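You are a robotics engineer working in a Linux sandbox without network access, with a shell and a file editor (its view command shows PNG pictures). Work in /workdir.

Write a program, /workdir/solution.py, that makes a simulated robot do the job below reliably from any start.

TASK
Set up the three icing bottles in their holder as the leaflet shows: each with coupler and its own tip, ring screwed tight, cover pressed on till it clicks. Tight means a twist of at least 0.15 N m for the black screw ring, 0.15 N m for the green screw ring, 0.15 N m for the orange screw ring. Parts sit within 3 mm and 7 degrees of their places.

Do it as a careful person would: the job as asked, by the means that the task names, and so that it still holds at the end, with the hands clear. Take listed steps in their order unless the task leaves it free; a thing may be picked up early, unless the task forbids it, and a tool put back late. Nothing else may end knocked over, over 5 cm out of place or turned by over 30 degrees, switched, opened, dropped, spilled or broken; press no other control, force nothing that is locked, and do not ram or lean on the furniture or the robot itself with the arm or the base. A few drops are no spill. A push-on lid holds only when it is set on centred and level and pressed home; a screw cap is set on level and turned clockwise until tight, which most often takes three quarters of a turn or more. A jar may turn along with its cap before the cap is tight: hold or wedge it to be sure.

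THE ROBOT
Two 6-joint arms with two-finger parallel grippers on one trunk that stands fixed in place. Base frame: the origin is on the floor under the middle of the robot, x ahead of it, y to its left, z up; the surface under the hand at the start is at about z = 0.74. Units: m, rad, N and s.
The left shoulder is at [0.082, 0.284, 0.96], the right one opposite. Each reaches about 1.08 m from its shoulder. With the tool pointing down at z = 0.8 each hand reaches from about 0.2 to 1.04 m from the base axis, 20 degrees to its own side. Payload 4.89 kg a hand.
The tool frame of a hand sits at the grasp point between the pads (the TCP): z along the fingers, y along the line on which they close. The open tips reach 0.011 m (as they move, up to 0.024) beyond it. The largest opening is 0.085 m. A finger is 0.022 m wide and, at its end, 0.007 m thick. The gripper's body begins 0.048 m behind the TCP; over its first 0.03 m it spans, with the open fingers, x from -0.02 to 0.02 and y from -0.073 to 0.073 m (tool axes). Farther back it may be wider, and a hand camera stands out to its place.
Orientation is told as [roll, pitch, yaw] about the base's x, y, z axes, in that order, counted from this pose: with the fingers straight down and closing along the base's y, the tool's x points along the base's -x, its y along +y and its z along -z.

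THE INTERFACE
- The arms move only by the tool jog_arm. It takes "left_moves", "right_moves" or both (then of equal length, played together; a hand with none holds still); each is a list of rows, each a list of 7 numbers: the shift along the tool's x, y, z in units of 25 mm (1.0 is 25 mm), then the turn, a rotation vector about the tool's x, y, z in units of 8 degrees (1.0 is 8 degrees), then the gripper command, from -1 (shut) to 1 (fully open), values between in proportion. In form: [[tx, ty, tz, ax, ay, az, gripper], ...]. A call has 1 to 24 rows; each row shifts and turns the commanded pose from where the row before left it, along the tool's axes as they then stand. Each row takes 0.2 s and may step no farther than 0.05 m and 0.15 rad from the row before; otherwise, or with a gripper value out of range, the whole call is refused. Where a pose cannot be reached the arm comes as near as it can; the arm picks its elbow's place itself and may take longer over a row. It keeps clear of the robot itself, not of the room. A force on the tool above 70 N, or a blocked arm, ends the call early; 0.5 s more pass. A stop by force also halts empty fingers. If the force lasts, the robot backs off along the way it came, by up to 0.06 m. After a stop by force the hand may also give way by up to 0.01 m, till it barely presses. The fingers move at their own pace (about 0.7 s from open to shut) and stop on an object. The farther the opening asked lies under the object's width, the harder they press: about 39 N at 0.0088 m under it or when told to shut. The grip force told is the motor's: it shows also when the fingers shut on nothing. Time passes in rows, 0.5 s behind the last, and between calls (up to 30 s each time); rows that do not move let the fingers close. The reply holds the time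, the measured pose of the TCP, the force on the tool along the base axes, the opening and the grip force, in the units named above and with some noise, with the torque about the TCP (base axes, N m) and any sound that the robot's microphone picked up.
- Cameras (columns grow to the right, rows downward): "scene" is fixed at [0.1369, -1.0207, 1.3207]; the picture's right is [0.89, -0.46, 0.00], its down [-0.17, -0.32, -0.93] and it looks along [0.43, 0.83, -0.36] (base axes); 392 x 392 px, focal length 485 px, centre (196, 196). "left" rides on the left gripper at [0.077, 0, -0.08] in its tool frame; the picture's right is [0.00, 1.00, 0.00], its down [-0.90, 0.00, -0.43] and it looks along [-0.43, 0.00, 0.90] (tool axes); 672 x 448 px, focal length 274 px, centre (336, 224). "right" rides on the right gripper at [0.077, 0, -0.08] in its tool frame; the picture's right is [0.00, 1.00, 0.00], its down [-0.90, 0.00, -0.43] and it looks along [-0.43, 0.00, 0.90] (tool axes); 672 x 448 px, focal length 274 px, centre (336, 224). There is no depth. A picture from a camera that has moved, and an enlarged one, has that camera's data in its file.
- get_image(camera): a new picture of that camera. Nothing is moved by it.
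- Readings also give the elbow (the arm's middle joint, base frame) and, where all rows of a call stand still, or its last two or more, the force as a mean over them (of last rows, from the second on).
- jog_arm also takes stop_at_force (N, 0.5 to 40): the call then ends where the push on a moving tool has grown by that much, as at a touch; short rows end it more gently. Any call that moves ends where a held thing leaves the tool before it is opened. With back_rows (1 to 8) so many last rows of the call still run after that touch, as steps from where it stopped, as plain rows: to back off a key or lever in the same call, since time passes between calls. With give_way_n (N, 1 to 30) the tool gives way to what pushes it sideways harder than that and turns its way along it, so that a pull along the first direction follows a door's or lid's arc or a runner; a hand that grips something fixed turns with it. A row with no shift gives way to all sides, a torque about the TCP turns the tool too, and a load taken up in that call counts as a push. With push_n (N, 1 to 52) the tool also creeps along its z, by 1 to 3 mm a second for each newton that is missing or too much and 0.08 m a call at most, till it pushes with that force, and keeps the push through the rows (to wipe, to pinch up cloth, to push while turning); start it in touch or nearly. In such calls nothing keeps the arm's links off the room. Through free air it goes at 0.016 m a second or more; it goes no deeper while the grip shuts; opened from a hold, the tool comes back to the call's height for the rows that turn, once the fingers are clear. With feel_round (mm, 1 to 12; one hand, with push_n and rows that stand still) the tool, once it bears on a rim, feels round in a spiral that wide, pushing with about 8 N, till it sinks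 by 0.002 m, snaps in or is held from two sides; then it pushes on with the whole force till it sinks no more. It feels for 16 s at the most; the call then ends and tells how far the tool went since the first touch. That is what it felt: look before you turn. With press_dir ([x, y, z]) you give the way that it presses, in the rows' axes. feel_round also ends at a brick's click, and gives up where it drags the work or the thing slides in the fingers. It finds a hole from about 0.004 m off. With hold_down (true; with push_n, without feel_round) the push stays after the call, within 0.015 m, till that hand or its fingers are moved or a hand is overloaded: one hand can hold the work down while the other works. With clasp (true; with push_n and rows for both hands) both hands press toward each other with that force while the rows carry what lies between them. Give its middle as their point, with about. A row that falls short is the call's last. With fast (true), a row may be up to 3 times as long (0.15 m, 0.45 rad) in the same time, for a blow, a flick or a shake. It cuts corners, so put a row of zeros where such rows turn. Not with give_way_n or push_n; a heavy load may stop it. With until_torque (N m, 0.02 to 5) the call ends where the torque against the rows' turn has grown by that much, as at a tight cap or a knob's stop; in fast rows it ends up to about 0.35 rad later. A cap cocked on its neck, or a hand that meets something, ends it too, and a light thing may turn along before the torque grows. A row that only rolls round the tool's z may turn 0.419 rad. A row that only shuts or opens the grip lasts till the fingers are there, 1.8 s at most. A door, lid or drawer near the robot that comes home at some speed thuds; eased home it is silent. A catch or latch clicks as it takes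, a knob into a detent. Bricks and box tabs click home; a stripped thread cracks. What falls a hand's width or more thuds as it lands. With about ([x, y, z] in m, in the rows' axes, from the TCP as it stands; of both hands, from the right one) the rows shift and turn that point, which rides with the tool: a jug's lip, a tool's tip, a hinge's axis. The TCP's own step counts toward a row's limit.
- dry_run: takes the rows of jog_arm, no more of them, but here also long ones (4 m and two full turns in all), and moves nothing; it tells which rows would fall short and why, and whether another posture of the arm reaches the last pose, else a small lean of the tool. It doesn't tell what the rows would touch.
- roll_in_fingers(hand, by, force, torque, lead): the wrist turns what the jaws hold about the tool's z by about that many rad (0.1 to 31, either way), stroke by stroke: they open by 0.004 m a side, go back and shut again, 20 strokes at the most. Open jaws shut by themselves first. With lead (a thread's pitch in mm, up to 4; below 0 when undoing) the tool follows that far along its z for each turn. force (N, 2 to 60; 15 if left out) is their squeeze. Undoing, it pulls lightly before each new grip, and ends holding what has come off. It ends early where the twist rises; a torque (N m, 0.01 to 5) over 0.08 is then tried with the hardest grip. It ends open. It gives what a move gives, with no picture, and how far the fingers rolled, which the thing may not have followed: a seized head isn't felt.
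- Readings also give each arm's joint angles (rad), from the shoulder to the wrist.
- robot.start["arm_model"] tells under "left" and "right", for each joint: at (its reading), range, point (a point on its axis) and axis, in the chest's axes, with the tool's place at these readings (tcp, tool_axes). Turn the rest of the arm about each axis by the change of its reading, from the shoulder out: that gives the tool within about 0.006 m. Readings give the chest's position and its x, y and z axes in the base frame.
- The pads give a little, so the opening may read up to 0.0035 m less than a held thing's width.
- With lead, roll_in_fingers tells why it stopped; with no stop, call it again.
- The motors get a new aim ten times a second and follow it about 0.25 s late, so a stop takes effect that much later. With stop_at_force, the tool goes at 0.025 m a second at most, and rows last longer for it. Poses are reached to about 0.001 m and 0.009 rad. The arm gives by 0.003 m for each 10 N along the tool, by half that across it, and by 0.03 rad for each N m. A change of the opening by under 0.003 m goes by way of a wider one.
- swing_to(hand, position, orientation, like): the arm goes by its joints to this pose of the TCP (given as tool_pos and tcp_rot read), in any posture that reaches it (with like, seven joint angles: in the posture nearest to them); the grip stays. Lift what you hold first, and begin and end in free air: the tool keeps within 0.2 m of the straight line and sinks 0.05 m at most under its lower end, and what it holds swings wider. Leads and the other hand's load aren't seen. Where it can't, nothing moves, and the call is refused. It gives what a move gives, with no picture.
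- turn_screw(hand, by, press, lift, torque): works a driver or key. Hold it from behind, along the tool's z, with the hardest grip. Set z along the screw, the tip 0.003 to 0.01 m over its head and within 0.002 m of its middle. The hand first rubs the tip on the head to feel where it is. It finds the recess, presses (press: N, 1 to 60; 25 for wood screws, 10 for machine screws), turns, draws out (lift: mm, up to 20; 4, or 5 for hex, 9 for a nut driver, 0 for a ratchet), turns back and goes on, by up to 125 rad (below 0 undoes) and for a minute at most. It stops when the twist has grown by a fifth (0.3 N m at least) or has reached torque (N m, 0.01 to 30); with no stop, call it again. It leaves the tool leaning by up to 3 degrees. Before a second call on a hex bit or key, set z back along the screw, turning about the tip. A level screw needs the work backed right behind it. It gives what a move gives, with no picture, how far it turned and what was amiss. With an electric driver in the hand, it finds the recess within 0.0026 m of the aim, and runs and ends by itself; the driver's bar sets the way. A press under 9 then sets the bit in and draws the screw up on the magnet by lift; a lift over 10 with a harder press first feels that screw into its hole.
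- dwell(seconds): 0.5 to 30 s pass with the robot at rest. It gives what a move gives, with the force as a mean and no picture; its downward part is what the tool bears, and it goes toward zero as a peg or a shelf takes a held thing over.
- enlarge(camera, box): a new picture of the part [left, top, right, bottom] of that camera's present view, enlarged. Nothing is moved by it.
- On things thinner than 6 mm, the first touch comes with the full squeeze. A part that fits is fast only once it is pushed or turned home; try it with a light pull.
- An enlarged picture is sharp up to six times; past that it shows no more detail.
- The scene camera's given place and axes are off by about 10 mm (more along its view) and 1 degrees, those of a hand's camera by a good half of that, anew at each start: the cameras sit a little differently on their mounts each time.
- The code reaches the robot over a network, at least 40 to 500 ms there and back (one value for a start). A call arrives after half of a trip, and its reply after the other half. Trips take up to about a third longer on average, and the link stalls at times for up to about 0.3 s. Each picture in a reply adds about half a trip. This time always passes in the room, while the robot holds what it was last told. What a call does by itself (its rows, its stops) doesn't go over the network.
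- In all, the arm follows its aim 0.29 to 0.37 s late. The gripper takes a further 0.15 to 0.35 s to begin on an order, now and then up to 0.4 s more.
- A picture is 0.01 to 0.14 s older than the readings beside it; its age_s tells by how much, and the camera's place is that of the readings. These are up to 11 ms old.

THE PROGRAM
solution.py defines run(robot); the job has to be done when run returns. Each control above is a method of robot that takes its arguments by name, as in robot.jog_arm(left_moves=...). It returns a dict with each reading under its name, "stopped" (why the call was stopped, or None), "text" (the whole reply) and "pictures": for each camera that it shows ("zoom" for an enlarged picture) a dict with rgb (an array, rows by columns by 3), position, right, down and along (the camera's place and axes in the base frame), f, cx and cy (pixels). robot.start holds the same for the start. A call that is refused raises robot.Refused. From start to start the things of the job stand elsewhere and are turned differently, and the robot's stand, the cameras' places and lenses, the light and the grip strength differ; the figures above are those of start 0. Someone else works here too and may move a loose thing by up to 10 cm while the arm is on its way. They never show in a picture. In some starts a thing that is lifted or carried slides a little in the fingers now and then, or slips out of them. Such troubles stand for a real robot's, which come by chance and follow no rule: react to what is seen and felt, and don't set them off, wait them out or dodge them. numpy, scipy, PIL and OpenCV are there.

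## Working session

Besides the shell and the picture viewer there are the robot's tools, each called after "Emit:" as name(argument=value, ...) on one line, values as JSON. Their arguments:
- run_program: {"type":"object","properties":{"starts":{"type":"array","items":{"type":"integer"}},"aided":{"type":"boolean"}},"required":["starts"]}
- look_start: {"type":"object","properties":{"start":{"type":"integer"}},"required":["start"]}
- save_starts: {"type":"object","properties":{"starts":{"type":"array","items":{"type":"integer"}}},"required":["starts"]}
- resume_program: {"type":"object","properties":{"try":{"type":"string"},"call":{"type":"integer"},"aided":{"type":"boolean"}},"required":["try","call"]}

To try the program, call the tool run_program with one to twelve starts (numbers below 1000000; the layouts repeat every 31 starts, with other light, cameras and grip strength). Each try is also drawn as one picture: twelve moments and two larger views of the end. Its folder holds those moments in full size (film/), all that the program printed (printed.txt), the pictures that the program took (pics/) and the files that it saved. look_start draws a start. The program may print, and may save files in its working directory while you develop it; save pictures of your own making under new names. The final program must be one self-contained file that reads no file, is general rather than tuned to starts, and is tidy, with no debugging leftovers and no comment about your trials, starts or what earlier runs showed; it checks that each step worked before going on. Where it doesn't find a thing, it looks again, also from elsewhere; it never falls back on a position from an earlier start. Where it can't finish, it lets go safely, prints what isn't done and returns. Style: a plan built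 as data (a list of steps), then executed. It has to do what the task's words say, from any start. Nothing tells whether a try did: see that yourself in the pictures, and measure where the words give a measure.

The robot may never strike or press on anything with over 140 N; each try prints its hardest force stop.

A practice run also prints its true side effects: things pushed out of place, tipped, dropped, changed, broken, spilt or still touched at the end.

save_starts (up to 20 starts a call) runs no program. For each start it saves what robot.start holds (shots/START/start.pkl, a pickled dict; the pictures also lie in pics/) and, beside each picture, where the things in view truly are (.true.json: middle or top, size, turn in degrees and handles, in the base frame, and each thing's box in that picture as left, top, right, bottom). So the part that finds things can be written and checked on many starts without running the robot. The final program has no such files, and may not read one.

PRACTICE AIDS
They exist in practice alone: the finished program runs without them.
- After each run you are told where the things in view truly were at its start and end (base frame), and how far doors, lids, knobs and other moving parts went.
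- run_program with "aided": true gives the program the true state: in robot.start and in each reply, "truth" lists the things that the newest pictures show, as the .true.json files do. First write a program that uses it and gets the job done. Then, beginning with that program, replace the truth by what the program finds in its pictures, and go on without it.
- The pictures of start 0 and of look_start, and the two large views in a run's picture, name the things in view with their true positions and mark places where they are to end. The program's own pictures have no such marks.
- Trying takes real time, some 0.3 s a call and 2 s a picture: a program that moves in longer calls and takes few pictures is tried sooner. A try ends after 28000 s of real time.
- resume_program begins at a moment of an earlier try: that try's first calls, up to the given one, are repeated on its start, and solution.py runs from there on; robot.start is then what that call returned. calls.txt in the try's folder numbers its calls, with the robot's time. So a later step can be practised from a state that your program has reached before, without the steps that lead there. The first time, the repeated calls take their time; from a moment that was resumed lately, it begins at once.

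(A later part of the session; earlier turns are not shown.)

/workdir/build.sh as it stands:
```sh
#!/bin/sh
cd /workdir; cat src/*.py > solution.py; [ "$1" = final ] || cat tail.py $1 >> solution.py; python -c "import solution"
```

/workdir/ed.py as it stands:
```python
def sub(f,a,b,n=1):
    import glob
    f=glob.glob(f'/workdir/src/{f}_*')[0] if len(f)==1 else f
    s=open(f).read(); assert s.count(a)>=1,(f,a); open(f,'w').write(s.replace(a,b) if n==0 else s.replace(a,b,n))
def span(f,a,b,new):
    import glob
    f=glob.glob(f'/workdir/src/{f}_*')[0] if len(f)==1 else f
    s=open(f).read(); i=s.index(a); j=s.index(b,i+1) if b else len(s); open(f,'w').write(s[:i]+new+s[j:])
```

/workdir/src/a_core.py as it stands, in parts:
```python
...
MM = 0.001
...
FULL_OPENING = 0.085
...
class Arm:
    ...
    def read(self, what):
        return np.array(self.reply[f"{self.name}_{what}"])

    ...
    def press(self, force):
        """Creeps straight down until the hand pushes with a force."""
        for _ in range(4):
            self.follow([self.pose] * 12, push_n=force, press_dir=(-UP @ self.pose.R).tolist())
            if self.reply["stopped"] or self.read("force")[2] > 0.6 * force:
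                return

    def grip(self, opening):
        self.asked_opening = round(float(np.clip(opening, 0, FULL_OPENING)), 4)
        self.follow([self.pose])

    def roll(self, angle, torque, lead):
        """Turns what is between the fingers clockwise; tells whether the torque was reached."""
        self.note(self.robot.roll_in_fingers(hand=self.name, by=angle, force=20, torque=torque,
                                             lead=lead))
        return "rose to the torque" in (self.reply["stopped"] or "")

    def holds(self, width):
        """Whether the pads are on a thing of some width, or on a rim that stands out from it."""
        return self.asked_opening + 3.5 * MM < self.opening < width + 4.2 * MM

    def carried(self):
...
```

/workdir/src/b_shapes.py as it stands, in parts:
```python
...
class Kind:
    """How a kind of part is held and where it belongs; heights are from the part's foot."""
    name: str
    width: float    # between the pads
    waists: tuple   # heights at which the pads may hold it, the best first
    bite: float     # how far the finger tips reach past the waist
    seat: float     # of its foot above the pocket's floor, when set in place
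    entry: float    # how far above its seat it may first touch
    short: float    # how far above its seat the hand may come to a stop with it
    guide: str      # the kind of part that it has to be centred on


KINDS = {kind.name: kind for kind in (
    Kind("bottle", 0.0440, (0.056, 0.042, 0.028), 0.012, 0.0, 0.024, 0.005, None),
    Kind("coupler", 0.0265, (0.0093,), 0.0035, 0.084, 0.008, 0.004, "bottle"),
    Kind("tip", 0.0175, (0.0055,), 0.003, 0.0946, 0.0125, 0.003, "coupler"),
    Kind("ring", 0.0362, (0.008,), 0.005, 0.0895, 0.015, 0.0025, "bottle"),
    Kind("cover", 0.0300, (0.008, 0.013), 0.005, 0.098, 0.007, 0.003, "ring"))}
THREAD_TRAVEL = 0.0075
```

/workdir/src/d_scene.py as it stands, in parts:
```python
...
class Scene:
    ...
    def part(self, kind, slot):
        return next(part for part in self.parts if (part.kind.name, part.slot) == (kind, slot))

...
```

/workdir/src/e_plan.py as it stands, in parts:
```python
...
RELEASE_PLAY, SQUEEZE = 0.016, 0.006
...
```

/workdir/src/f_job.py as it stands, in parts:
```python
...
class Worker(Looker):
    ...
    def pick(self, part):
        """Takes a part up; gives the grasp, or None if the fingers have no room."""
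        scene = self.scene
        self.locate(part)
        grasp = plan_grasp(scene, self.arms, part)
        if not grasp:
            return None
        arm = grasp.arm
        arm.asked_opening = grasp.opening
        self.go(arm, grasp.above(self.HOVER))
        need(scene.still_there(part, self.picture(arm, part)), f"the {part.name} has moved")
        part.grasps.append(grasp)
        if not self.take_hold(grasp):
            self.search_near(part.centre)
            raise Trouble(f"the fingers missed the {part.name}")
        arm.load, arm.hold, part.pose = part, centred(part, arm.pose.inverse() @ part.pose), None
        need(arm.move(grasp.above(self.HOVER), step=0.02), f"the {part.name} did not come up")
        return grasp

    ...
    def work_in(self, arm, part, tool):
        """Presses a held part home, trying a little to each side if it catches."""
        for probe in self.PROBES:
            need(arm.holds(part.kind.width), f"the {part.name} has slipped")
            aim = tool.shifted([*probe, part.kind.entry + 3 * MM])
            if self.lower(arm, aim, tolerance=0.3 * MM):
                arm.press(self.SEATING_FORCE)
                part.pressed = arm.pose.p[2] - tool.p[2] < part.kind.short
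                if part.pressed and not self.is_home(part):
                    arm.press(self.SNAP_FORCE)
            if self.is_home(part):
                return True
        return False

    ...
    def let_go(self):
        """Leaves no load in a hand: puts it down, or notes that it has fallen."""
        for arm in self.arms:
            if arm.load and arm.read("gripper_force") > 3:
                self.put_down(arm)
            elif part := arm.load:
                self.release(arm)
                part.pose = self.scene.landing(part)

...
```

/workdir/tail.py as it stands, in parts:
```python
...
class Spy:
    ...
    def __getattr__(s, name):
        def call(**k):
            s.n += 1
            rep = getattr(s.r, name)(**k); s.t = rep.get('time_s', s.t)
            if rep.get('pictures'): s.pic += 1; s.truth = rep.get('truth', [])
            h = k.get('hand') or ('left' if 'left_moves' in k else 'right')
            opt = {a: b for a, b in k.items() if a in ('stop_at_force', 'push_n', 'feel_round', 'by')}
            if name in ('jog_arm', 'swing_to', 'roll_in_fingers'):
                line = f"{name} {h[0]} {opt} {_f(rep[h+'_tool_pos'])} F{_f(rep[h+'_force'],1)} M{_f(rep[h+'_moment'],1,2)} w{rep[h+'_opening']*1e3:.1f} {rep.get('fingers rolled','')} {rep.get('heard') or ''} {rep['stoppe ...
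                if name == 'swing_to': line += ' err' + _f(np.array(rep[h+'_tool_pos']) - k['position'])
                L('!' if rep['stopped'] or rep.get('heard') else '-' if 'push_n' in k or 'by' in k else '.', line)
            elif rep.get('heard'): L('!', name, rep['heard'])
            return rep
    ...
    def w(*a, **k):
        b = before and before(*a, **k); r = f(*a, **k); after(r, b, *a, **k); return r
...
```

```bash
cd /workdir && cat > t_.py <<'E'
import re,glob
n=0
for f in sorted(glob.glob('runs/*/o.txt')):
    T=open(f).read()
    for l in T.split('\n'):
        m=re.search(r'held .* d\[([-\d. ]+)\] ax\[([-\d. ]+)\]',l)
        if m:
            n+=1; d=[abs(float(x)) for x in m.group(1).split()]; a=[abs(float(x)) for x in m.group(2).split()]
            if max(d)>1.2 or max(a[:2])>3: print(f[5:-6],l[:150])
print(n)
E
python t_.py
```

```text
011_start29 t c546 p170 1222s held orange cover 0.65 0.87 d[1.91 -0.11 -3.08] ax[3.5 -0.0 -57.2]  TRUE orange tip c [2.5 -0.1 -1.9] t0
013_start1 t c395 p138 883s held pink star tip 0.58 0.76 max0.63 d[1.74 -0.04 -1.47] ax[1.0 -0.2 -57.3]  TRUE pink star ti [0.9 0.5 -1.0] t0
013_start14 t c367 p128 892s held silver round  0.43 0.48 max0.59 d[-1.09 0.16 1.29] ax[-1.3 0.3 -57.3]  TRUE silver round [-1.2 -0.0 2.2] t0
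013_start24 t c178 p66 555s held orange bottle 0.66 0.90 max0.90 d[-1.49 0.11 0.37] ax[-0.4 -0.1 -57.3]  TRUE orange icing [-0.7 -0.3 -0.5] t1
013_start24 t c323 p111 870s held silver round  0.64 0.75 max0.77 d[-2.42 0.04 2.16] ax[-2.5 -0.2 -57.2]  TRUE silver round [-2.0 0.1 1.8] t0
013_start3 t c318 p111 805s held silver round  0.58 0.80 max0.83 d[-1.26 -0.16 2.63] ax[-2.5 -0.4 -57.2]  TRUE silver round [-2.2 -0.5 2.0] t1
014_start31 t c310 p118 595s held silver round  0.80 0.92 max0.93 d[-1.82 0.15 1.67] ax[-4.9 0.3 -57.1]  TRUE silver round [-2.3 0.3 2.3] t2
014_start39 t c96 p43 227s held black bottle 0.36 0.82 max0.82 d[-0.5 -0.03 5.61] ax[-0.7 -0.1 -57.3]  TRUE black icing  [0.1 -0.0 1.0] t0
014_start39 t c159 p63 357s held orange bottle 0.38 0.85 max0.85 d[-0.35 -0.03 5.83] ax[-1.1 -0.1 -57.3]  TRUE orange icing [-0.7 0.2 0.5] t1
014_start39 t c649 p204 1553s held green cover 0.73 0.81 max0.86 d[-0.75 -0.22 1.31] ax[-1.2 -0.2 -57.3]  TRUE green tip co [0.3 0.2 -0.7] t1
014_start40 t c154 p57 330s held green bottle 0.42 0.86 max0.86 d[-0.02 -0.05 5.62] ax[-0.4 -0.2 -57.3]  TRUE green icing  [-0.0 -0.3 0.4] t0
014_start53 t c632 p190 1436s held black cover 0.38 0.84 max0.88 d[0.54 0.14 -1.85] ax[1.6 0.1 -57.3]  TRUE black tip co [0.2 0.1 -1.3] t0
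014_start53 t c665 p200 1495s held green cover 0.74 0.86 max0.88 d[1.29 0.18 -2.06] ax[3.4 0.3 -57.2]  TRUE green tip co [1.3 -0.2 -2.2] t0
015_start13 t c607 p182 1314s held green ring 0.28 0.84 max0.84 d[-0.41 0.15 -2.68] ax[0.5 0.3 -57.3]  TRUE green screw  [0.3 -0.1 -0.2] t0
015_start13 t c666 p195 1509s held orange ring 0.55 0.84 max0.84 d[1.33 -0.1 -0.14] ax[-0.3 -0.2 -57.3]  TRUE orange screw [0.4 0.2 0.3] t0
015_start18 t c417 p144 720s held black ring 0.56 0.78 max0.78 d[0.01 0.06 0.08] ax[4.0 0.4 -57.2]  TRUE black screw  [-0.7 -0.7 -0.1] t4
015_start18 t c475 p157 897s held green ring 0.62 0.83 max0.83 d[2.15 -0.0 -4.02] ax[1.5 -0.0 -57.3]  TRUE green screw  [0.1 -0.3 0.7] t1
015_start4 t c150 p57 295s held green bottle 0.45 0.85 max0.85 d[-0.1 0.0 4.97] ax[-0.1 0.1 -57.3]  TRUE green icing  [-0.1 -0.0 0.5] t0
015_start43 t c695 p217 1508s held green cover 0.78 0.81 max0.89 d[2.58 -0.15 -1.93] ax[6.0 -0.2 -57.0]  TRUE green tip co [2.4 -0.5 -3.9] t1
015_start43 t c708 p220 1524s held green cover 0.82 0.80 max0.86 d[-0.04 0.01 -0.0] ax[6.0 -0.2 -57.0]  TRUE green tip co [2.2 0.5 -3.7] t5
015_start43 t c715 p223 1535s held green cover 0.82 0.88 max0.86 d[-0.01 0.01 0.0] ax[6.0 -0.2 -57.0]  TRUE green tip co [1.8 -0.5 -3.4] t5
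015_start6 t c383 p133 682s held pink star tip 0.63 0.73 max0.54 d[2.11 -0.04 -3.46] ax[2.9 -0.1 -57.2]  TRUE pink star ti [2.3 -0.1 -3.7] t1
015_start7 t c369 p126 628s held pink star tip 0.20 0.76 max0.63 d[2.6 -0.04 -5.16] ax[3.2 0.1 -57.2]  TRUE pink star ti [2.7 -0.1 -3.7] t0
015_start7 t c378 p129 640s held pink star tip 0.78 0.79 max0.65 d[-0.1 -0.03 -0.0] ax[3.2 0.1 -57.2]  TRUE pink star ti [2.7 -0.1 -4.2] t4
015_start7 t c393 p132 657s held pink star tip 0.82 0.80 max0.80 d[-0.04 0.0 -0.0] ax[3.2 0.1 -57.2]  TRUE pink star ti [3.0 0.1 -3.7] t4
019_start26 t c125 p52 249s held green bottle 0.42 0.49 max0.86 d[-0.23 0.06 4.69] ax[0.1 0.0 -57.3]  TRUE green icing  [0.4 0.3 0.8] t1
022_start101 t c237 p75 484s held orange bottle 0.51 0.41 max0.81 d[-0.32 0.04 6.2] ax[-0.7 -0.0 -57.3] 
022_start103 t c253 p88 472s held orange bottle 0.42 0.48 max0.86 d[0.1 0.08 4.47] ax[-0.2 0.1 -57.3] 
022_start107 t c185 p66 361s held orange bottle 0.53 0.84 max0.87 d[-1.32 -0.0 0.0] ax[-0.3 -0.1 -57.3] 
023_start3 t c706 p222 1393s held silver round  0.29 0.79 max0.84 d[-1.25 -0.04 -0.0] ax[0.2 -0.3 -57.3]  TRUE silver round [-0.1 -0.3 -0.2] t0
023_start4 t c692 p217 1153s held pink star tip 0.64 0.69 max0.80 d[-0.64 0.19 1.29] ax[-1.3 0.4 -57.3]  TRUE pink star ti [-1.4 -0.2 1.4] t1
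023_start6 t c133 p53 298s held black bottle 0.62 0.86 max0.87 d[-1.27 0.04 0.0] ax[-0.0 0.1 -57.3]  TRUE black icing  [-0.3 -0.1 -0.8] t0
028_start17 t c154 p59 350s held green bottle 0.45 0.39 max0.86 d[-0.21 -0.14 6.89] ax[-0.6 -0.2 -57.3]  TRUE green icing  [-0.4 -0.1 -0.0] t0
028_start25 t c798 p237 1407s held green ring 0.45 0.81 max0.85 d[-1.39 0.04 -0.0] ax[1.1 0.1 -57.3]  TRUE green screw  [-0.7 0.3 1.2] t0
032_start110 t c443 p141 1004s held pink star tip 0.68 0.69 max0.79 d[-3.56 0.01 4.58] ax[-4.9 0.4 -57.1] 
032_start111 t c371 p121 671s held gold grass ti 0.69 0.90 max0.92 d[-0.05 -0.11 -0.0] ax[-4.8 -0.2 -57.1] 
1011
```

```bash
cd /workdir && cp -r src src_032 && cat > e_.py <<'E'
from ed import *
sub('a','''    def roll(self, angle''','''    def squeeze(self, depth):
        """Sets how far the pads press in on a load; a small change would open them on the way."""
        if abs(self.opening - depth - self.asked_opening) > 3.2 * MM:
            self.grip(self.opening - depth)

    def roll(self, angle''')
sub('a','''    def holds(self, width):''','''    def holds(self, width=FULL_OPENING):''')
sub('a','''        return self.asked_opening + 3.5 * MM < self.opening < width + 4.2 * MM
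''','''        return self.read("gripper_force") > 2 and self.opening < width + 4.2 * MM
''')
sub('b','''    seat: float     #''','''    squeeze: float  # while it is carried; pressed hard, a small tapered part may be shot out
    seat: float     #''')
sub('b','0.028), 0.012, 0.0,','0.028), 0.012, 0.006, 0.0,')
sub('b','(0.0093,), 0.0035,','(0.0093,), 0.0035, 0.002,')
sub('b','(0.0055,), 0.003,','(0.0055,), 0.003, 0.002,')
sub('b','(0.008,), 0.005,','(0.008,), 0.005, 0.002,')
sub('b','(0.008, 0.013), 0.005,','(0.008, 0.013), 0.005, 0.002,')
sub('f','''        arm.load, arm.hold, part.pose = part,''','''        arm.squeeze(part.kind.squeeze)
        arm.load, arm.hold, part.pose = part,''')
sub('f','''                arm.press(self.SEATING_FORCE)
''','''                arm.squeeze(SQUEEZE)
                arm.press(self.SEATING_FORCE)
''')
sub('f','''arm.load and arm.read("gripper_force") > 3:''','''arm.load and arm.holds():''')
E
python e_.py && awk 'length>100' src/*.py; sed -i "s/ w{rep\[h+'_opening'\]\*1e3:.1f} / w{rep[h+'_opening']*1e3:.1f} g{rep[h+'_gripper_force']:.0f} /" tail.py && grep -c gripper_force tail.py && ./build.sh
```

```text
1
```

Emit:
run_program(starts=[4,17,26,39,40,101,103,110,116], aided=true)

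```text
start 4: the program ran to its end; ended at 1448 s after 708 calls; force stops 0; side effects: none; picture: runs/035_start4/film.png
truly, at the start (base frame, m): bottle holder middle [0.73, 0.008, 0.768], turned -90.0 degrees; black icing bottle middle [0.854, 0.056, 0.798], turned -10.0 degrees; tip coupler middle [0.655, -0.017, 0.763], turned -22.0 degrees; silver round tip middle [0.866, -0.183, 0.769], turned 41.0 degrees; green icing bottle middle [0.863, 0.481, 0.762], turned 116.0 degrees; tip coupler middle [0.629, 0.131, 0.763], turned 102.0 degrees; gold grass tip middle [0.607, -0.155, 0.765], turned -90.0 degrees; orange icing bottle middle [0.858, 0.183, 0.798], turned -104.0 degrees; tip coupler middle [0.539, -0.007, 0.751], turned -60.0 degrees; pink star tip middle [0.654, -0.194, 0.769], turned 87.0 degrees; black screw ring middle [0.769, -0.322, 0.763], turned 2.0 degrees; black tip cover middle [0.826, -0.084, 0.769], turned -173.0 degrees; green screw ring middle [0.583, -0.242, 0.763], turned 14.0 degrees; green tip cover middle [0.739, -0.413, 0.757], turned 13.0 degrees; orange screw ring middle [0.603, -0.394, 0.758], turned 82.0 degrees; orange tip cover middle [0.613, -0.079, 0.769], turned -19.0 degrees
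truly, at the end (base frame, m): bottle holder middle [0.73, 0.008, 0.768], turned -90.0 degrees; black icing bottle middle [0.73, 0.091, 0.806], turned 1.0 degrees; tip coupler middle [0.73, 0.092, 0.855], turned -26.0 degrees; silver round tip middle [0.73, 0.091, 0.871], turned 38.0 degrees; green icing bottle middle [0.73, 0.008, 0.806], turned -179.0 degrees; tip coupler middle [0.729, 0.008, 0.855], turned 96.0 degrees; gold grass tip middle [0.73, 0.008, 0.867], turned -85.0 degrees; orange icing bottle middle [0.73, -0.076, 0.806], turned -88.0 degrees; pink star tip middle [0.73, -0.076, 0.871], turned 85.0 degrees; black screw ring middle [0.73, 0.091, 0.853], turned -21.0 degrees; black tip cover middle [0.73, 0.091, 0.875], turned 154.0 degrees; green screw ring middle [0.73, 0.008, 0.853], turned 3.0 degrees; green tip cover middle [0.73, 0.008, 0.875], turned 91.0 degrees; orange screw ring middle [0.73, -0.076, 0.853], turned -148.0 degrees; orange tip cover middle [0.73, -0.076, 0.875], turned -22.0 degrees

start 17: the program ran to its end; ended at 1862 s after 763 calls; force stops 0; side effects: none; picture: runs/035_start17/film.png
truly, at the start (base frame, m): bottle holder middle [0.756, 0.054, 0.768], turned -90.0 degrees; black icing bottle middle [0.938, 0.182, 0.777], turned -104.0 degrees; tip coupler middle [0.815, 0.255, 0.763], turned 34.0 degrees; silver round tip middle [0.855, -0.049, 0.769], turned 127.0 degrees; green icing bottle middle [0.727, 0.23, 0.798], turned -83.0 degrees; tip coupler middle [0.847, 0.051, 0.763], turned -109.0 degrees; gold grass tip middle [0.83, -0.177, 0.765], turned -106.0 degrees; orange icing bottle middle [0.844, 0.446, 0.798], turned 25.0 degrees; tip coupler middle [0.592, 0.153, 0.763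], turned -1.0 degrees; pink star tip middle [0.641, 0.019, 0.769], turned -7.0 degrees; black screw ring middle [0.568, -0.17, 0.763], turned 57.0 degrees; black tip cover middle [0.792, -0.116, 0.769], turned 172.0 degrees; green screw ring middle [0.639, -0.271, 0.763], turned -169.0 degrees; green tip cover middle [0.672, -0.063, 0.769], turned 92.0 degrees; orange screw ring middle [0.715, -0.248, 0.763], turned 165.0 degrees; orange tip cover middle [0.882, -0.102, 0.769], turned 34.0 degrees
truly, at the end (base frame, m): bottle holder middle [0.756, 0.054, 0.768], turned -90.0 degrees; black icing bottle middle [0.756, 0.138, 0.806], turned -178.0 degrees; silver round tip middle [0.756, 0.138, 0.871], turned 109.0 degrees; green icing bottle middle [0.756, 0.054, 0.806], turned 0.0 degrees; gold grass tip middle [0.756, 0.054, 0.867], turned -106.0 degrees; orange icing bottle middle [0.756, -0.03, 0.806], turned 2.0 degrees; pink star tip middle [0.756, -0.031, 0.871], turned -6.0 degrees; black screw ring middle [0.756, 0.138, 0.853], turned -17.0 degrees; black tip cover middle [0.756, 0.138, 0.875], turned 103.0 degrees; green screw ring middle [0.756, 0.054, 0.853], turned 179.0 degrees; green tip cover middle [0.756, 0.054, 0.875], turned 108.0 degrees; orange screw ring middle [0.756, -0.03, 0.853], turned 149.0 degrees; orange tip cover middle [0.756, -0.03, 0.875], turned -60.0 degrees

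start 26: the program ran to its end; ended at 1685 s after 800 calls; force stops 0; side effects: ic cover black is still touched; picture: runs/035_start26/film.png
truly, at the start (base frame, m): bottle holder middle [0.63, -0.092, 0.768], turned -90.0 degrees; black icing bottle middle [0.724, 0.124, 0.798], turned 177.0 degrees; tip coupler middle [0.447, -0.174, 0.751], turned 178.0 degrees; silver round tip middle [0.519, -0.347, 0.769], turned 139.0 degrees; green icing bottle middle [0.476, 0.129, 0.798], turned -155.0 degrees; tip coupler middle [0.481, 0.281, 0.763], turned 19.0 degrees; gold grass tip middle [0.571, -0.312, 0.765], turned 25.0 degrees; orange icing bottle middle [0.633, 0.226, 0.798], turned 34.0 degrees; tip coupler middle [0.807, -0.069, 0.753], turned -102.0 degrees; pink star tip middle [0.79, 0.012, 0.769], turned 13.0 degrees; black screw ring middle [0.514, -0.04, 0.763], turned -67.0 degrees; black tip cover middle [0.878, -0.371, 0.754], turned -74.0 degrees; green screw ring middle [0.491, -0.426, 0.763], turned 127.0 degrees; green tip cover middle [0.723, -0.195, 0.769], turned -98.0 degrees; orange screw ring middle [0.532, -0.103, 0.763], turned -175.0 degrees; orange tip cover middle [0.469, -0.279, 0.769], turned 165.0 degrees
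truly, at the end (base frame, m): bottle holder middle [0.63, -0.092, 0.768], turned -90.0 degrees; black icing bottle middle [0.63, -0.008, 0.806], turned -179.0 degrees; tip coupler middle [0.63, -0.008, 0.855], turned 179.0 degrees; silver round tip middle [0.631, -0.008, 0.871], turned 163.0 degrees; green icing bottle middle [0.63, -0.092, 0.806], turned 180.0 degrees; tip coupler middle [0.63, -0.092, 0.855], turned 23.0 degrees; gold grass tip middle [0.63, -0.092, 0.867], turned -19.0 degrees; orange icing bottle middle [0.63, -0.176, 0.806], turned 0.0 degrees; tip coupler middle [0.63, -0.176, 0.855], turned -105.0 degrees; pink star tip middle [0.63, -0.176, 0.871], turned 84.0 degrees; black screw ring middle [0.63, -0.008, 0.853], turned -55.0 degrees; black tip cover middle [0.884, -0.381, 0.802], turned -73.0 degrees; green screw ring middle [0.63, -0.092, 0.853], turned 99.0 degrees; green tip cover middle [0.723, -0.195, 0.769], turned -98.0 degrees; orange screw ring middle [0.63, -0.176, 0.853], turned 164.0 degrees; orange tip cover middle [0.469, -0.279, 0.769], turned 165.0 degrees

start 39: the program ran to its end; ended at 1746 s after 743 calls; force stops 0; side effects: none; picture: runs/035_start39/film.png
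truly, at the start (base frame, m): bottle holder middle [0.68, 0.108, 0.768], turned -90.0 degrees; black icing bottle middle [0.692, 0.478, 0.798], turned 88.0 degrees; tip coupler middle [0.5, 0.459, 0.751], turned -10.0 degrees; silver round tip middle [0.869, 0.083, 0.757], turned -144.0 degrees; green icing bottle middle [0.777, 0.376, 0.798], turned 156.0 degrees; tip coupler middle [0.62, 0.512, 0.753], turned -175.0 degrees; gold grass tip middle [0.661, -0.144, 0.765], turned 157.0 degrees; orange icing bottle middle [0.53, 0.37, 0.798], turned -2.0 degrees; tip coupler middle [0.827, 0.264, 0.763], turned -147.0 degrees; pink star tip middle [0.661, -0.306, 0.747], turned -10.0 degrees; black screw ring middle [0.795, 0.076, 0.763], turned 9.0 degrees; black tip cover middle [0.801, -0.273, 0.769], turned -32.0 degrees; green screw ring middle [0.505, 0.145, 0.759], turned 27.0 degrees; green tip cover middle [0.837, -0.031, 0.769], turned -79.0 degrees; orange screw ring middle [0.6, 0.034, 0.763], turned -164.0 degrees; orange tip cover middle [0.592, -0.179, 0.769], turned -25.0 degrees
truly, at the end (base frame, m): bottle holder middle [0.68, 0.108, 0.768], turned -90.0 degrees; black icing bottle middle [0.68, 0.193, 0.806], turned 90.0 degrees; silver round tip middle [0.68, 0.192, 0.871], turned -146.0 degrees; green icing bottle middle [0.68, 0.108, 0.806], turned -179.0 degrees; gold grass tip middle [0.68, 0.108, 0.867], turned 153.0 degrees; orange icing bottle middle [0.68, 0.024, 0.806], turned 1.0 degrees; pink star tip middle [0.68, 0.023, 0.871], turned -111.0 degrees; black screw ring middle [0.68, 0.193, 0.853], turned -21.0 degrees; black tip cover middle [0.68, 0.193, 0.875], turned -32.0 degrees; green screw ring middle [0.68, 0.108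, 0.853], turned 6.0 degrees; green tip cover middle [0.68, 0.108, 0.875], turned -4.0 degrees; orange screw ring middle [0.68, 0.024, 0.853], turned -179.0 degrees; orange tip cover middle [0.68, 0.024, 0.875], turned -25.0 degrees

start 40: the program ran to its end; ended at 1890 s after 844 calls; force stops 0; side effects: none; picture: runs/035_start40/film.png
truly, at the start (base frame, m): bottle holder middle [0.736, -0.075, 0.768], turned -178.0 degrees; black icing bottle middle [0.841, 0.191, 0.798], turned -21.0 degrees; tip coupler middle [0.704, 0.255, 0.763], turned 57.0 degrees; silver round tip middle [0.635, -0.248, 0.769], turned -109.0 degrees; green icing bottle middle [0.589, 0.133, 0.798], turned -111.0 degrees; tip coupler middle [0.496, 0.243, 0.751], turned 171.0 degrees; gold grass tip middle [0.544, -0.045, 0.765], turned -75.0 degrees; orange icing bottle middle [0.691, 0.194, 0.798], turned -158.0 degrees; tip coupler middle [0.641, 0.252, 0.763], turned 80.0 degrees; pink star tip middle [0.86, 0.028, 0.757], turned 125.0 degrees; black screw ring middle [0.704, -0.416, 0.751], turned 98.0 degrees; black tip cover middle [0.91, -0.322, 0.757], turned -48.0 degrees; green screw ring middle [0.5, -0.278, 0.757], turned -54.0 degrees; green tip cover middle [0.773, -0.368, 0.769], turned 76.0 degrees; orange screw ring middle [0.544, -0.123, 0.763], turned -144.0 degrees; orange tip cover middle [0.694, -0.293, 0.769], turned -127.0 degrees
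truly, at the end (base frame, m): bottle holder middle [0.736, -0.075, 0.768], turned -178.0 degrees; black icing bottle middle [0.821, -0.072, 0.806], turned 2.0 degrees; tip coupler middle [0.652, -0.077, 0.855], turned 117.0 degrees; silver round tip middle [0.82, -0.072, 0.871], turned -118.0 degrees; green icing bottle middle [0.736, -0.074, 0.806], turned -87.0 degrees; tip coupler middle [0.82, -0.072, 0.855], turned 172.0 degrees; gold grass tip middle [0.736, -0.075, 0.867], turned -73.0 degrees; orange icing bottle middle [0.652, -0.077, 0.806], turned -87.0 degrees; pink star tip middle [0.652, -0.077, 0.871], turned 116.0 degrees; black screw ring middle [0.821, -0.072, 0.853], turned 6.0 degrees; black tip cover middle [0.821, -0.072, 0.875], turned -147.0 degrees; green screw ring middle [0.736, -0.074, 0.853], turned -60.0 degrees; green tip cover middle [0.736, -0.074, 0.875], turned 10.0 degrees; orange screw ring middle [0.652, -0.077, 0.853], turned -151.0 degrees; orange tip cover middle [0.652, -0.077, 0.875], turned -125.0 degrees

start 101: the program ran to its end; ended at 1824 s after 825 calls; force stops 0; side effects: ic ring green on the floor; picture: runs/035_start101/film.png
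truly, at the start (base frame, m): bottle holder middle [0.68, 0.108, 0.768], turned -90.0 degrees; black icing bottle middle [0.692, 0.478, 0.798], turned 88.0 degrees; tip coupler middle [0.5, 0.459, 0.751], turned -10.0 degrees; silver round tip middle [0.869, 0.083, 0.757], turned -144.0 degrees; green icing bottle middle [0.777, 0.376, 0.798], turned 156.0 degrees; tip coupler middle [0.62, 0.512, 0.753], turned -175.0 degrees; gold grass tip middle [0.661, -0.144, 0.765], turned 157.0 degrees; orange icing bottle middle [0.53, 0.37, 0.798], turned -2.0 degrees; tip coupler middle [0.827, 0.264, 0.763], turned -147.0 degrees; pink star tip middle [0.661, -0.306, 0.747], turned -10.0 degrees; black screw ring middle [0.795, 0.076, 0.763], turned 9.0 degrees; black tip cover middle [0.801, -0.273, 0.769], turned -32.0 degrees; green screw ring middle [0.505, 0.145, 0.759], turned 27.0 degrees; green tip cover middle [0.837, -0.031, 0.769], turned -79.0 degrees; orange screw ring middle [0.6, 0.034, 0.763], turned -164.0 degrees; orange tip cover middle [0.592, -0.179, 0.769], turned -25.0 degrees
truly, at the end (base frame, m): bottle holder middle [0.68, 0.108, 0.768], turned -90.0 degrees; black icing bottle middle [0.68, 0.192, 0.806], turned 90.0 degrees; silver round tip middle [0.68, 0.192, 0.871], turned -142.0 degrees; green icing bottle middle [0.68, 0.108, 0.806], turned -180.0 degrees; tip coupler middle [0.68, 0.024, 0.855], turned 102.0 degrees; gold grass tip middle [0.679, 0.108, 0.867], turned 162.0 degrees; orange icing bottle middle [0.68, 0.024, 0.806], turned 0.0 degrees; pink star tip middle [0.68, 0.024, 0.871], turned 111.0 degrees; black screw ring middle [0.68, 0.192, 0.853], turned -21.0 degrees; black tip cover middle [0.801, -0.273, 0.769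], turned -32.0 degrees; green screw ring middle [0.221, 0.226, 0.011], turned 49.0 degrees; green tip cover middle [0.837, -0.031, 0.769], turned -79.0 degrees; orange screw ring middle [0.6, 0.034, 0.763], turned -164.0 degrees; orange tip cover middle [0.592, -0.179, 0.769], turned -25.0 degrees

start 103: the program ran to its end; ended at 1599 s after 788 calls; force stops 0; side effects: none; picture: runs/035_start103/film.png
truly, at the start (base frame, m): bottle holder middle [0.691, 0.083, 0.768], turned 98.0 degrees; black icing bottle middle [0.589, 0.107, 0.798], turned 100.0 degrees; tip coupler middle [0.865, 0.233, 0.763], turned 160.0 degrees; silver round tip middle [0.816, -0.476, 0.769], turned -5.0 degrees; green icing bottle middle [0.871, -0.039, 0.798], turned 139.0 degrees; tip coupler middle [0.666, 0.274, 0.763], turned -49.0 degrees; gold grass tip middle [0.609, -0.137, 0.765], turned -92.0 degrees; orange icing bottle middle [0.715, 0.364, 0.762], turned -162.0 degrees; tip coupler middle [0.794, -0.062, 0.763], turned 81.0 degrees; pink star tip middle [0.592, -0.047, 0.769], turned -16.0 degrees; black screw ring middle [0.832, -0.196, 0.763], turned 161.0 degrees; black tip cover middle [0.693, -0.424, 0.769], turned -16.0 degrees; green screw ring middle [0.907, -0.277, 0.758], turned 49.0 degrees; green tip cover middle [0.594, -0.21, 0.769], turned -85.0 degrees; orange screw ring middle [0.578, -0.363, 0.763], turned -151.0 degrees; orange tip cover middle [0.979, -0.36, 0.753], turned -76.0 degrees
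truly, at the end (base frame, m): bottle holder middle [0.691, 0.083, 0.768], turned 98.0 degrees; black icing bottle middle [0.702, -0.001, 0.806], turned 97.0 degrees; tip coupler middle [0.691, 0.083, 0.855], turned 160.0 degrees; green icing bottle middle [0.691, 0.083, 0.806], turned -171.0 degrees; tip coupler middle [0.679, 0.167, 0.855], turned -50.0 degrees; orange icing bottle middle [0.68, 0.167, 0.806], turned -171.0 degrees; tip coupler middle [0.702, -0.001, 0.855], turned 78.0 degrees; pink star tip middle [0.679, 0.167, 0.871], turned -27.0 degrees; black screw ring middle [0.702, -0.001, 0.853], turned 151.0 degrees; black tip cover middle [0.702, -0.001, 0.875], turned -20.0 degrees; green screw ring middle [0.691, 0.083, 0.853], turned 55.0 degrees; green tip cover middle [0.691, 0.083, 0.875], turned -82.0 degrees; orange screw ring middle [0.68, 0.167, 0.853], turned -90.0 degrees; orange tip cover middle [0.68, 0.167, 0.875], turned 180.0 degrees

start 110: the program ran to its end; ended at 1953 s after 772 calls; force stops 0; side effects: none; picture: runs/035_start110/film.png
truly, at the start (base frame, m): bottle holder middle [0.756, 0.054, 0.768], turned -90.0 degrees; black icing bottle middle [0.938, 0.182, 0.777], turned -104.0 degrees; tip coupler middle [0.815, 0.255, 0.763], turned 34.0 degrees; silver round tip middle [0.855, -0.049, 0.769], turned 127.0 degrees; green icing bottle middle [0.727, 0.23, 0.798], turned -83.0 degrees; tip coupler middle [0.847, 0.051, 0.763], turned -109.0 degrees; gold grass tip middle [0.83, -0.177, 0.765], turned -106.0 degrees; orange icing bottle middle [0.844, 0.446, 0.798], turned 25.0 degrees; tip coupler middle [0.592, 0.153, 0.763], turned -1.0 degrees; pink star tip middle [0.641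, 0.019, 0.769], turned -7.0 degrees; black screw ring middle [0.568, -0.17, 0.763], turned 57.0 degrees; black tip cover middle [0.792, -0.116, 0.769], turned 172.0 degrees; green screw ring middle [0.639, -0.271, 0.763], turned -169.0 degrees; green tip cover middle [0.672, -0.063, 0.769], turned 92.0 degrees; orange screw ring middle [0.715, -0.248, 0.763], turned 165.0 degrees; orange tip cover middle [0.882, -0.102, 0.769], turned 34.0 degrees
truly, at the end (base frame, m): bottle holder middle [0.756, 0.054, 0.768], turned -90.0 degrees; black icing bottle middle [0.756, 0.137, 0.806], turned -179.0 degrees; silver round tip middle [0.756, 0.138, 0.871], turned 108.0 degrees; green icing bottle middle [0.755, 0.054, 0.806], turned -90.0 degrees; gold grass tip middle [0.755, 0.054, 0.867], turned -115.0 degrees; orange icing bottle middle [0.756, -0.03, 0.806], turned 2.0 degrees; pink star tip middle [0.756, -0.03, 0.871], turned -9.0 degrees; black screw ring middle [0.756, 0.137, 0.853], turned -16.0 degrees; black tip cover middle [0.756, 0.137, 0.875], turned 99.0 degrees; green screw ring middle [0.755, 0.054, 0.853], turned 178.0 degrees; green tip cover middle [0.755, 0.054, 0.875], turned 106.0 degrees; orange screw ring middle [0.756, -0.03, 0.853], turned 153.0 degrees; orange tip cover middle [0.756, -0.03, 0.875], turned 125.0 degrees

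start 116: the program ran to its end; ended at 1668 s after 817 calls; force stops 0; side effects: none; picture: runs/035_start116/film.png
truly, at the start (base frame, m): bottle holder middle [0.671, -0.087, 0.768], turned -176.0 degrees; black icing bottle middle [0.871, 0.21, 0.762], turned -165.0 degrees; tip coupler middle [0.548, 0.147, 0.763], turned 84.0 degrees; silver round tip middle [0.749, -0.356, 0.769], turned -83.0 degrees; green icing bottle middle [0.868, 0.069, 0.762], turned 2.0 degrees; tip coupler middle [0.496, 0.292, 0.763], turned -112.0 degrees; gold grass tip middle [0.468, -0.017, 0.765], turned 19.0 degrees; orange icing bottle middle [0.711, 0.119, 0.798], turned -86.0 degrees; tip coupler middle [0.491, 0.056, 0.763], turned -12.0 degrees; pink star tip middle [0.475, -0.101, 0.769], turned 141.0 degrees; black screw ring middle [0.785, -0.235, 0.763], turned 140.0 degrees; black tip cover middle [0.743, -0.471, 0.769], turned 42.0 degrees; green screw ring middle [0.647, -0.424, 0.763], turned -103.0 degrees; green tip cover middle [0.63, -0.57, 0.753], turned -49.0 degrees; orange screw ring middle [0.489, -0.219, 0.763], turned 21.0 degrees; orange tip cover middle [0.478, -0.289, 0.769], turned 171.0 degrees
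truly, at the end (base frame, m): bottle holder middle [0.671, -0.087, 0.768], turned -176.0 degrees; black icing bottle middle [0.755, -0.082, 0.806], turned 3.0 degrees; green icing bottle middle [0.671, -0.087, 0.806], turned 95.0 degrees; gold grass tip middle [0.671, -0.087, 0.867], turned -52.0 degrees; orange icing bottle middle [0.587, -0.092, 0.806], turned 4.0 degrees; pink star tip middle [0.587, -0.092, 0.871], turned 53.0 degrees; black screw ring middle [0.755, -0.082, 0.853], turned 114.0 degrees; black tip cover middle [0.755, -0.082, 0.875], turned 42.0 degrees; green screw ring middle [0.671, -0.087, 0.853], turned -119.0 degrees; green tip cover middle [0.671, -0.087, 0.875], turned -98.0 degrees; orange screw ring middle [0.587, -0.092, 0.853], turned 0.0 degrees; orange tip cover middle [0.587, -0.092, 0.875], turned 77.0 degrees
```

```bash
cd /workdir; for d in runs/035*; do echo "== $d"; grep -E '^(fit|screw|find|take|All|reseat|Trace)|thud|left the tool' $d/o.txt | cut -c1-150 | uniq -c; done; sed -i "s#runs/\*/o.txt#runs/035*/o.txt#" t_.py; python t_.py; tail -45 runs/035_start26/o.txt | head -22 | cut -c1-170
```

```text
== runs/035_start101
      1 ! c399 p118 737s jog_arm r {} [628.6 -223.1 904.8] F[-0.1 -0.2 -0.1] M[0.06 0.0 0.03] w16.2 g0  thud stopped in row 21 (right hand): the held thing le
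      1 fit the pink star tip: the arm was stopped on its way
      1 ! c432 p130 801s jog_arm r {} [678.9 -158.9 904.1] F[0.2 0.2 -0.1] M[-0.03 -0.04 -0.04] w18.2 g0  thud stopped in row 21 (right hand): the held thing 
      1 fit the pink star tip: the arm was stopped on its way
      1 ! c575 p170 1156s jog_arm l {} [497.0 145.7 824.2] F[-0.6 0.0 -0.4] M[0.0 -0.02 -0.02] w34.9 g0  thud, thud stopped in row 1 (left hand): the held thi
      1 fit the green ring: the arm was stopped on its way
      5 fit the green ring: the green ring is not to be seen
== runs/035_start103
      1 fit the orange bottle: the orange bottle has moved
      1 All three bottles are set up.
== runs/035_start110
      1 fit the coupler for the green bottle: the fingers missed the coupler for the green bottle
      1 All three bottles are set up.
== runs/035_start116
      1 ! c117 p46 247s jog_arm l {} [714.0 26.7 939.5] F[-1.4 1.7 -0.1] M[-0.11 -0.1 -0.03] w37.5 g0  thud stopped in row 11 (left hand): the held thing left
      1 fit the black bottle: the arm was stopped on its way
      1 ! c243 p81 472s jog_arm l {} [710.8 119.2 868.3] F[-0.2 0.4 -0.3] M[0.01 0.0 0.01] w38.3 g0   stopped in row 4 (left hand): the held thing left the to
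      1 fit the orange bottle: the orange bottle did not come up
      1 All three bottles are set up.
== runs/035_start17
      1 ! c142 p53 345s jog_arm l {} [727.1 229.5 868.6] F[0.1 0.0 -0.8] M[-0.06 0.06 0.0] w37.7 g0   stopped in row 1 (left hand): the held thing left the to
      1 fit the green bottle: the arm was stopped on its way
      1 All three bottles are set up.
== runs/035_start26
      1 fit the silver round tip: the silver round tip has moved
      1 ! c400 p120 690s jog_arm r {} [571.0 -312.3 829.2] F[-0.9 0.4 -0.8] M[0.02 0.0 -0.04] w13.5 g0   stopped in row 1 (right hand): the held thing left th
      1 fit the gold grass tip: the arm was stopped on its way
      1 ! c433 p132 742s jog_arm r {} [548.1 -280.6 829.3] F[-0.1 0.8 0.0] M[0.05 0.01 0.03] w17.7 g0   stopped in row 1 (right hand): the held thing left the
      1 fit the gold grass tip: the arm was stopped on its way
      1 ! c475 p142 840s jog_arm l {} [632.6 -92.0 943.2] F[-0.2 -0.2 0.5] M[-0.01 -0.04 -0.03] w17.2 g0   stopped in row 13 (left hand): the held thing left 
      1 fit the gold grass tip: the arm was stopped on its way
      1 reseat gold grass tip
      1 ! c524 p152 916s jog_arm l {} [788.5 11.5 828.5] F[-0.2 -0.7 -1.0] M[-0.03 0.02 -0.03] w15.9 g0   stopped in row 1 (left hand): the held thing left th
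      1 fit the pink star tip: the arm was stopped on its way
      6 fit the black cover: the arm has no clear way
      3 take the hands away: the arm has no clear way
== runs/035_start39
      1 ! c352 p108 711s jog_arm r {} [661.1 -145.1 829.5] F[0.9 0.0 -0.8] M[0.03 0.06 -0.03] w14.8 g0   stopped in row 2 (right hand): the held thing left th
      1 fit the gold grass tip: the arm was stopped on its way
      1 All three bottles are set up.
== runs/035_start4
      1 All three bottles are set up.
== runs/035_start40
      1 ! c181 p64 396s jog_arm l {} [691.2 194.6 868.7] F[0.1 -0.1 0.5] M[0.0 -0.04 -0.02] w38.5 g0   stopped in row 4 (left hand): the held thing left the t
      1 fit the orange bottle: the orange bottle did not come up
      1 ! c294 p98 618s jog_arm l {} [695.0 178.7 930.9] F[-0.1 0.7 -0.6] M[-0.1 0.01 -0.06] w24.4 g0  thud stopped in row 8 (left hand): the held thing left 
      1 fit the coupler for the orange bottle: the arm was stopped on its way
      1 ! c764 p209 1734s jog_arm r {} [737.8 -74.0 943.2] F[0.0 -0.2 0.1] M[0.0 0.06 0.02] w27.2 g0  thud stopped in row 14 (right hand): the held thing left
      1 fit the green cover: the arm was stopped on its way
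      1 All three bottles are set up.
035_start103 t c668 p192 1406s held black cover 0.16 0.91 max0.92 d[1.76 -0.02 0.0] ax[3.6 -0.0 -57.2]  TRUE black tip co [1.3 -0.6 -2.3] t0
035_start39 t c132 p52 291s held green bottle 0.34 0.38 max0.81 d[-0.43 0.04 6.55] ax[-0.6 -0.1 -57.3]  TRUE green icing  [0.1 0.1 0.4] t0
035_start39 t c449 p136 925s held pink star tip 0.31 0.57 max0.70 d[-2.57 0.01 5.32] ax[-2.2 0.2 -57.3]  TRUE pink star ti [-3.3 0.2 3.9] t2
035_start39 t c594 p172 1378s held orange ring 0.38 0.65 max0.80 d[-0.04 -0.02 1.93] ax[-1.3 0.2 -57.3]  TRUE orange screw [-0.1 0.1 0.1] t2
035_start4 t c187 p66 352s held orange bottle 0.46 0.46 max0.87 d[-0.24 0.03 5.64] ax[0.3 -0.0 -57.3]  TRUE orange icing [-0.4 -0.3 0.8] t0
035_start40 t c713 p202 1650s held black cover 0.21 0.86 max0.88 d[2.5 0.17 0.0] ax[5.3 -0.4 -57.1]  TRUE black tip co [1.9 -0.5 -3.0] t1
126
. c770 p216 1542s swing_to r {} [630.4 -175.5 872.3] F[-0.6 0.0 0.5] M[-0.02 0.0 -0.03] w52.7 g0    err[0.1 0.4 0.4]
- c771 p216 1574s roll_in_fingers r {'by': 8} [629.9 -175.3 870.1] F[0.7 -0.1 0.0] M[0.02 -0.01 -0.04] w54.9 g0 7.994  
. c772 p216 1578s jog_arm r {'stop_at_force': 8} [630.2 -175.1 872.1] F[0.0 0.5 -0.6] M[-0.01 0.02 0.0] w52.2 g0   
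. c773 p216 1578s swing_to r {} [630.2 -175.2 872.0] F[-0.1 -0.2 1.0] M[0.01 0.0 0.03] w52.2 g0    err[-0.1 0.7 0.1]
- c774 p216 1611s roll_in_fingers r {'by': 8} [629.9 -175.7 869.2] F[-0.7 1.0 -0.6] M[-0.01 -0.01 -0.03] w55.1 g0 7.994  
. c775 p216 1614s jog_arm r {'stop_at_force': 8} [630.1 -174.8 872.2] F[-0.2 -0.6 0.0] M[-0.03 -0.01 -0.01] w52.5 g0   
. c776 p216 1615s swing_to r {} [630.4 -176.3 872.2] F[-0.4 -0.1 1.0] M[-0.02 0.03 -0.02] w52.5 g0    err[0.1 -0.4 0.3]
! c777 p216 1642s roll_in_fingers r {'by': 8} [629.0 -175.8 871.7] F[0.1 0.2 0.1] M[0.01 -0.01 0.01] w54.7 g0 2.827  the twist at the wrist rose to the torque asked for
. c778 p216 1644s jog_arm r {} [629.0 -175.8 871.7] F[1.0 -0.8 0.0] M[-0.01 -0.01 0.0] w66.9 g0   
. c779 p216 1645s jog_arm r {} [629.4 -175.4 921.4] F[0.2 0.6 0.0] M[0.02 0.01 0.0] w52.4 g0   
. c780 p216 1648s jog_arm r {} [626.1 -233.4 954.8] F[-0.9 -0.3 -0.1] M[-0.02 0.0 -0.01] w85.1 g0   
. c782 p217 1650s jog_arm r {} [627.5 -118.5 954.2] F[0.0 0.0 -0.7] M[-0.01 0.04 -0.01] w85.1 g0   
t c783 p218 1650s track orange ring True 2 0.83 0.83 [629.9 -175.4 842.0] t0.0 d[-0.9 0.4 0.0] seat[-0.9 0.4 -7.5]  TRUE orange screw [0.1 -0.6 -0.0] t0
# c783 p218 1650s fit the black cover real 1179 cpu 86
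. c784 p218 1654s jog_arm r {} [870.6 -426.8 885.1] F[-1.0 -0.8 -0.9] M[0.03 0.01 0.04] w85.1 g0   
. c786 p219 1657s jog_arm r {} [874.8 -315.5 885.4] F[-0.6 -0.2 0.0] M[-0.02 -0.01 0.0] w85.1 g0   
t c787 p220 1657s track black cover True 2 0.83 0.84 [892.7 -362.8 758.9] t107.5 d[-0.9 0.5 0.0]   TRUE black tip co [0.5 -0.1 0.5] t108
. c788 p220 1659s jog_arm r {} [872.7 -427.9 882.4] F[-0.6 -0.5 0.1] M[-0.01 0.02 0.03] w85.1 g0   
. c790 p221 1662s jog_arm r {} [873.4 -314.1 885.4] F[-0.7 0.1 -0.7] M[-0.02 -0.02 0.0] w85.1 g0   
t c791 p222 1662s track black cover True 2 0.83 0.84 [892.5 -362.6 758.9] t107.5 d[-0.2 0.2 0.0]   TRUE black tip co [0.7 -0.4 0.5] t108
g c791 p222 1662s grasp black cover right direct=False lean59 hold-50 open37 [870.7 -379.7 769.9]
. c792 p222 1670s jog_arm r {} [878.3 -391.4 915.7] F[-0.2 0.2 -0.7] M[0.01 -0.02 -0.01] w36.9 g0   
```

```bash
cd /workdir && cat > t_.py <<'E'
import re,glob,collections
for f in sorted(glob.glob('runs/035_*/o.txt')):
    L=open(f).read().split('\n'); out=[]
    for i,l in enumerate(L):
        if l.startswith('g ') and 'None' not in l and 'bottle' not in l:
            kind=next(k for k in ('coupler','silver','gold','pink','ring','cover') if k in l)
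            j=next((j for j in range(i+1,min(i+14,len(L)-3)) if 'swing_to' in L[j] and 'swing_to' not in L[j+1]),None)
            if j:
                m=[re.search(r' w([\d.]+) g(\d+)',L[j+k]) for k in (1,2,3)]
                if all(m): out.append(kind[:3]+' '+m[0].group(1)+':'+'/'.join(x.group(2) for x in m))
    print(f[9:-6],', '.join(out))
E
python t_.py;  tail -24 runs/035_start26/o.txt | head -10 | cut -c1-170
```

```text
start101 cou 26.2:21/8/8, cou 26.3:21/8/8, cou 26.4:21/5/6, sil 18.4:34/6/6, gol 17.1:25/8/8, pin 17.9:35/8/7, pin 20.1:34/5/6, pin 18.4:34/9/9, pin 17.3:24/8/8, rin 37.6:34/6/5, rin 37.4:33/6/0
start103 cou 26.2:23/8/8, cou 26.8:24/8/6, cou 26.6:24/5/6, sil 18.6:31/6/6, gol 18.5:31/8/8, pin 17.1:22/7/7, rin 36.6:24/8/8, rin 36.5:24/4/4, rin 37.1:30/6/6, rin 36.1:24/7/7, cov 29.6:24/7/7, cov 30.8:30/5/5, cov 29.5:24/7/6, cov 30.5:30/8/8
start110 cou 26.8:15/3/3, cou 19.8:0/0/0, cou 26.8:15/3/4, cou 26.6:16/6/6, sil 18.3:20/5/5, sil 17.2:14/4/5, gol 16.9:14/6/6, pin 18.3:20/5/5, rin 37.2:20/4/5, rin 36.4:16/4/5, rin 36.1:15/4/4, cov 30.7:18/3/2, cov 30.2:16/5/5, cov 31.0:19/3/3
start116 cou 26.7:33/12/7, cou 26.4:35/8/7, cou 26.9:37/6/7, sil 18.5:43/8/8, gol 18.3:43/8/9, pin 18.6:42/9/9, rin 37.2:42/12/12, rin 36.6:42/7/7, rin 37.1:42/7/7, cov 29.7:42/11/11, cov 29.7:37/10/11, cov 30.3:42/11/11, cov 30.4:42/9/9
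start17 cou 26.8:13/3/3, cou 26.3:13/5/5, cou 26.7:12/3/3, sil 18.3:17/5/5, sil 17.3:13/5/5, gol 17.4:13/5/5, pin 18.4:17/6/5, rin 37.1:17/5/5, rin 36.8:15/5/5, rin 36.2:13/5/5, cov 30.4:15/5/5, cov 30.0:13/5/5, cov 30.9:17/4/3
start26 cou 26.9:29/4/5, cou 26.6:30/6/7, cou 26.1:24/9/9, sil 17.7:39/10/10, gol 17.0:28/13/0, gol 20.0:29/8/0, gol 20.3:30/6/6, gol 18.7:38/7/7, pin 17.9:34/10/0, pin 20.4:39/8/8, pin 19.9:30/9/10, pin 18.5:39/8/8, rin 37.2:39/6/7, rin 37.1:38/7/6, rin 37.3:38/7/6, cov 29.7:30/10/9
start39 cou 26.4:24/6/6, cou 26.7:24/6/6, cou 26.4:25/6/6, sil 18.4:25/7/6, gol 17.3:24/9/0, gol 19.9:31/7/6, gol 17.2:24/9/9, pin 18.3:24/4/4, pin 17.5:25/6/6, rin 37.3:24/6/6, rin 37.1:24/6/6, rin 36.0:24/9/10, cov 30.8:25/6/6, cov 31.0:25/6/6, cov 30.8:25/6/6
start4 cou 26.9:33/6/6, cou 26.3:26/8/8, cou 26.3:33/7/6, sil 18.3:43/11/11, gol 18.4:42/11/11, pin 18.3:43/11/11, rin 37.2:42/9/8, rin 36.4:33/6/7, rin 37.2:42/7/7, cov 30.4:41/9/9, cov 30.9:41/7/7, cov 30.0:33/10/11
start40 cou 26.4:18/4/4, cou 26.5:18/4/4, cou 26.4:18/4/5, cou 27.0:18/3/3, sil 17.1:18/6/7, gol 18.0:19/7/7, pin 18.3:18/7/7, rin 36.9:19/5/4, rin 36.7:18/7/8, rin 37.1:18/4/4, cov 29.4:18/7/6, cov 29.7:18/7/7, cov 30.9:18/4/4, cov 29.3:18/6/8, cov 30.2:18/7/7, cov 30.4:18/7/7
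. c792 p222 1670s jog_arm r {} [878.3 -391.4 915.7] F[-0.2 0.2 -0.7] M[0.01 -0.02 -0.01] w36.9 g0   
. c793 p222 1671s jog_arm r {} [878.3 -391.4 915.4] F[-0.5 -0.5 0.1] M[0.02 0.01 -0.01] w36.9 g0   
. c794 p222 1676s jog_arm r {'stop_at_force': 8} [877.1 -390.6 817.6] F[-0.2 -0.5 -0.4] M[0.03 -0.01 0.0] w36.9 g0   
t c795 p223 1676s still True 0.89  TRUE black tip co [0.7 -0.4 0.5] t108
. c796 p223 1680s jog_arm r {'stop_at_force': 8} [871.2 -379.8 770.1] F[0.1 -0.7 0.3] M[-0.01 0.01 0.01] w36.9 g0   
. c797 p223 1680s swing_to r {} [871.1 -379.8 769.9] F[0.4 -0.6 0.2] M[0.02 0.01 -0.01] w36.9 g0    err[0.4 -0.1 0.0]
. c798 p223 1682s jog_arm r {} [871.1 -379.9 770.0] F[-0.4 -0.8 -0.1] M[0.02 -0.02 -0.01] w29.7 g30   
. c799 p223 1684s jog_arm r {} [871.1 -379.9 770.0] F[-0.6 -0.6 0.0] M[-0.01 -0.03 0.01] w29.7 g10   
. c800 p223 1685s jog_arm r {} [877.2 -389.8 817.7] F[-0.2 0.6 0.2] M[0.01 0.03 0.01] w29.7 g9   
fit the black cover: the arm has no clear way
```

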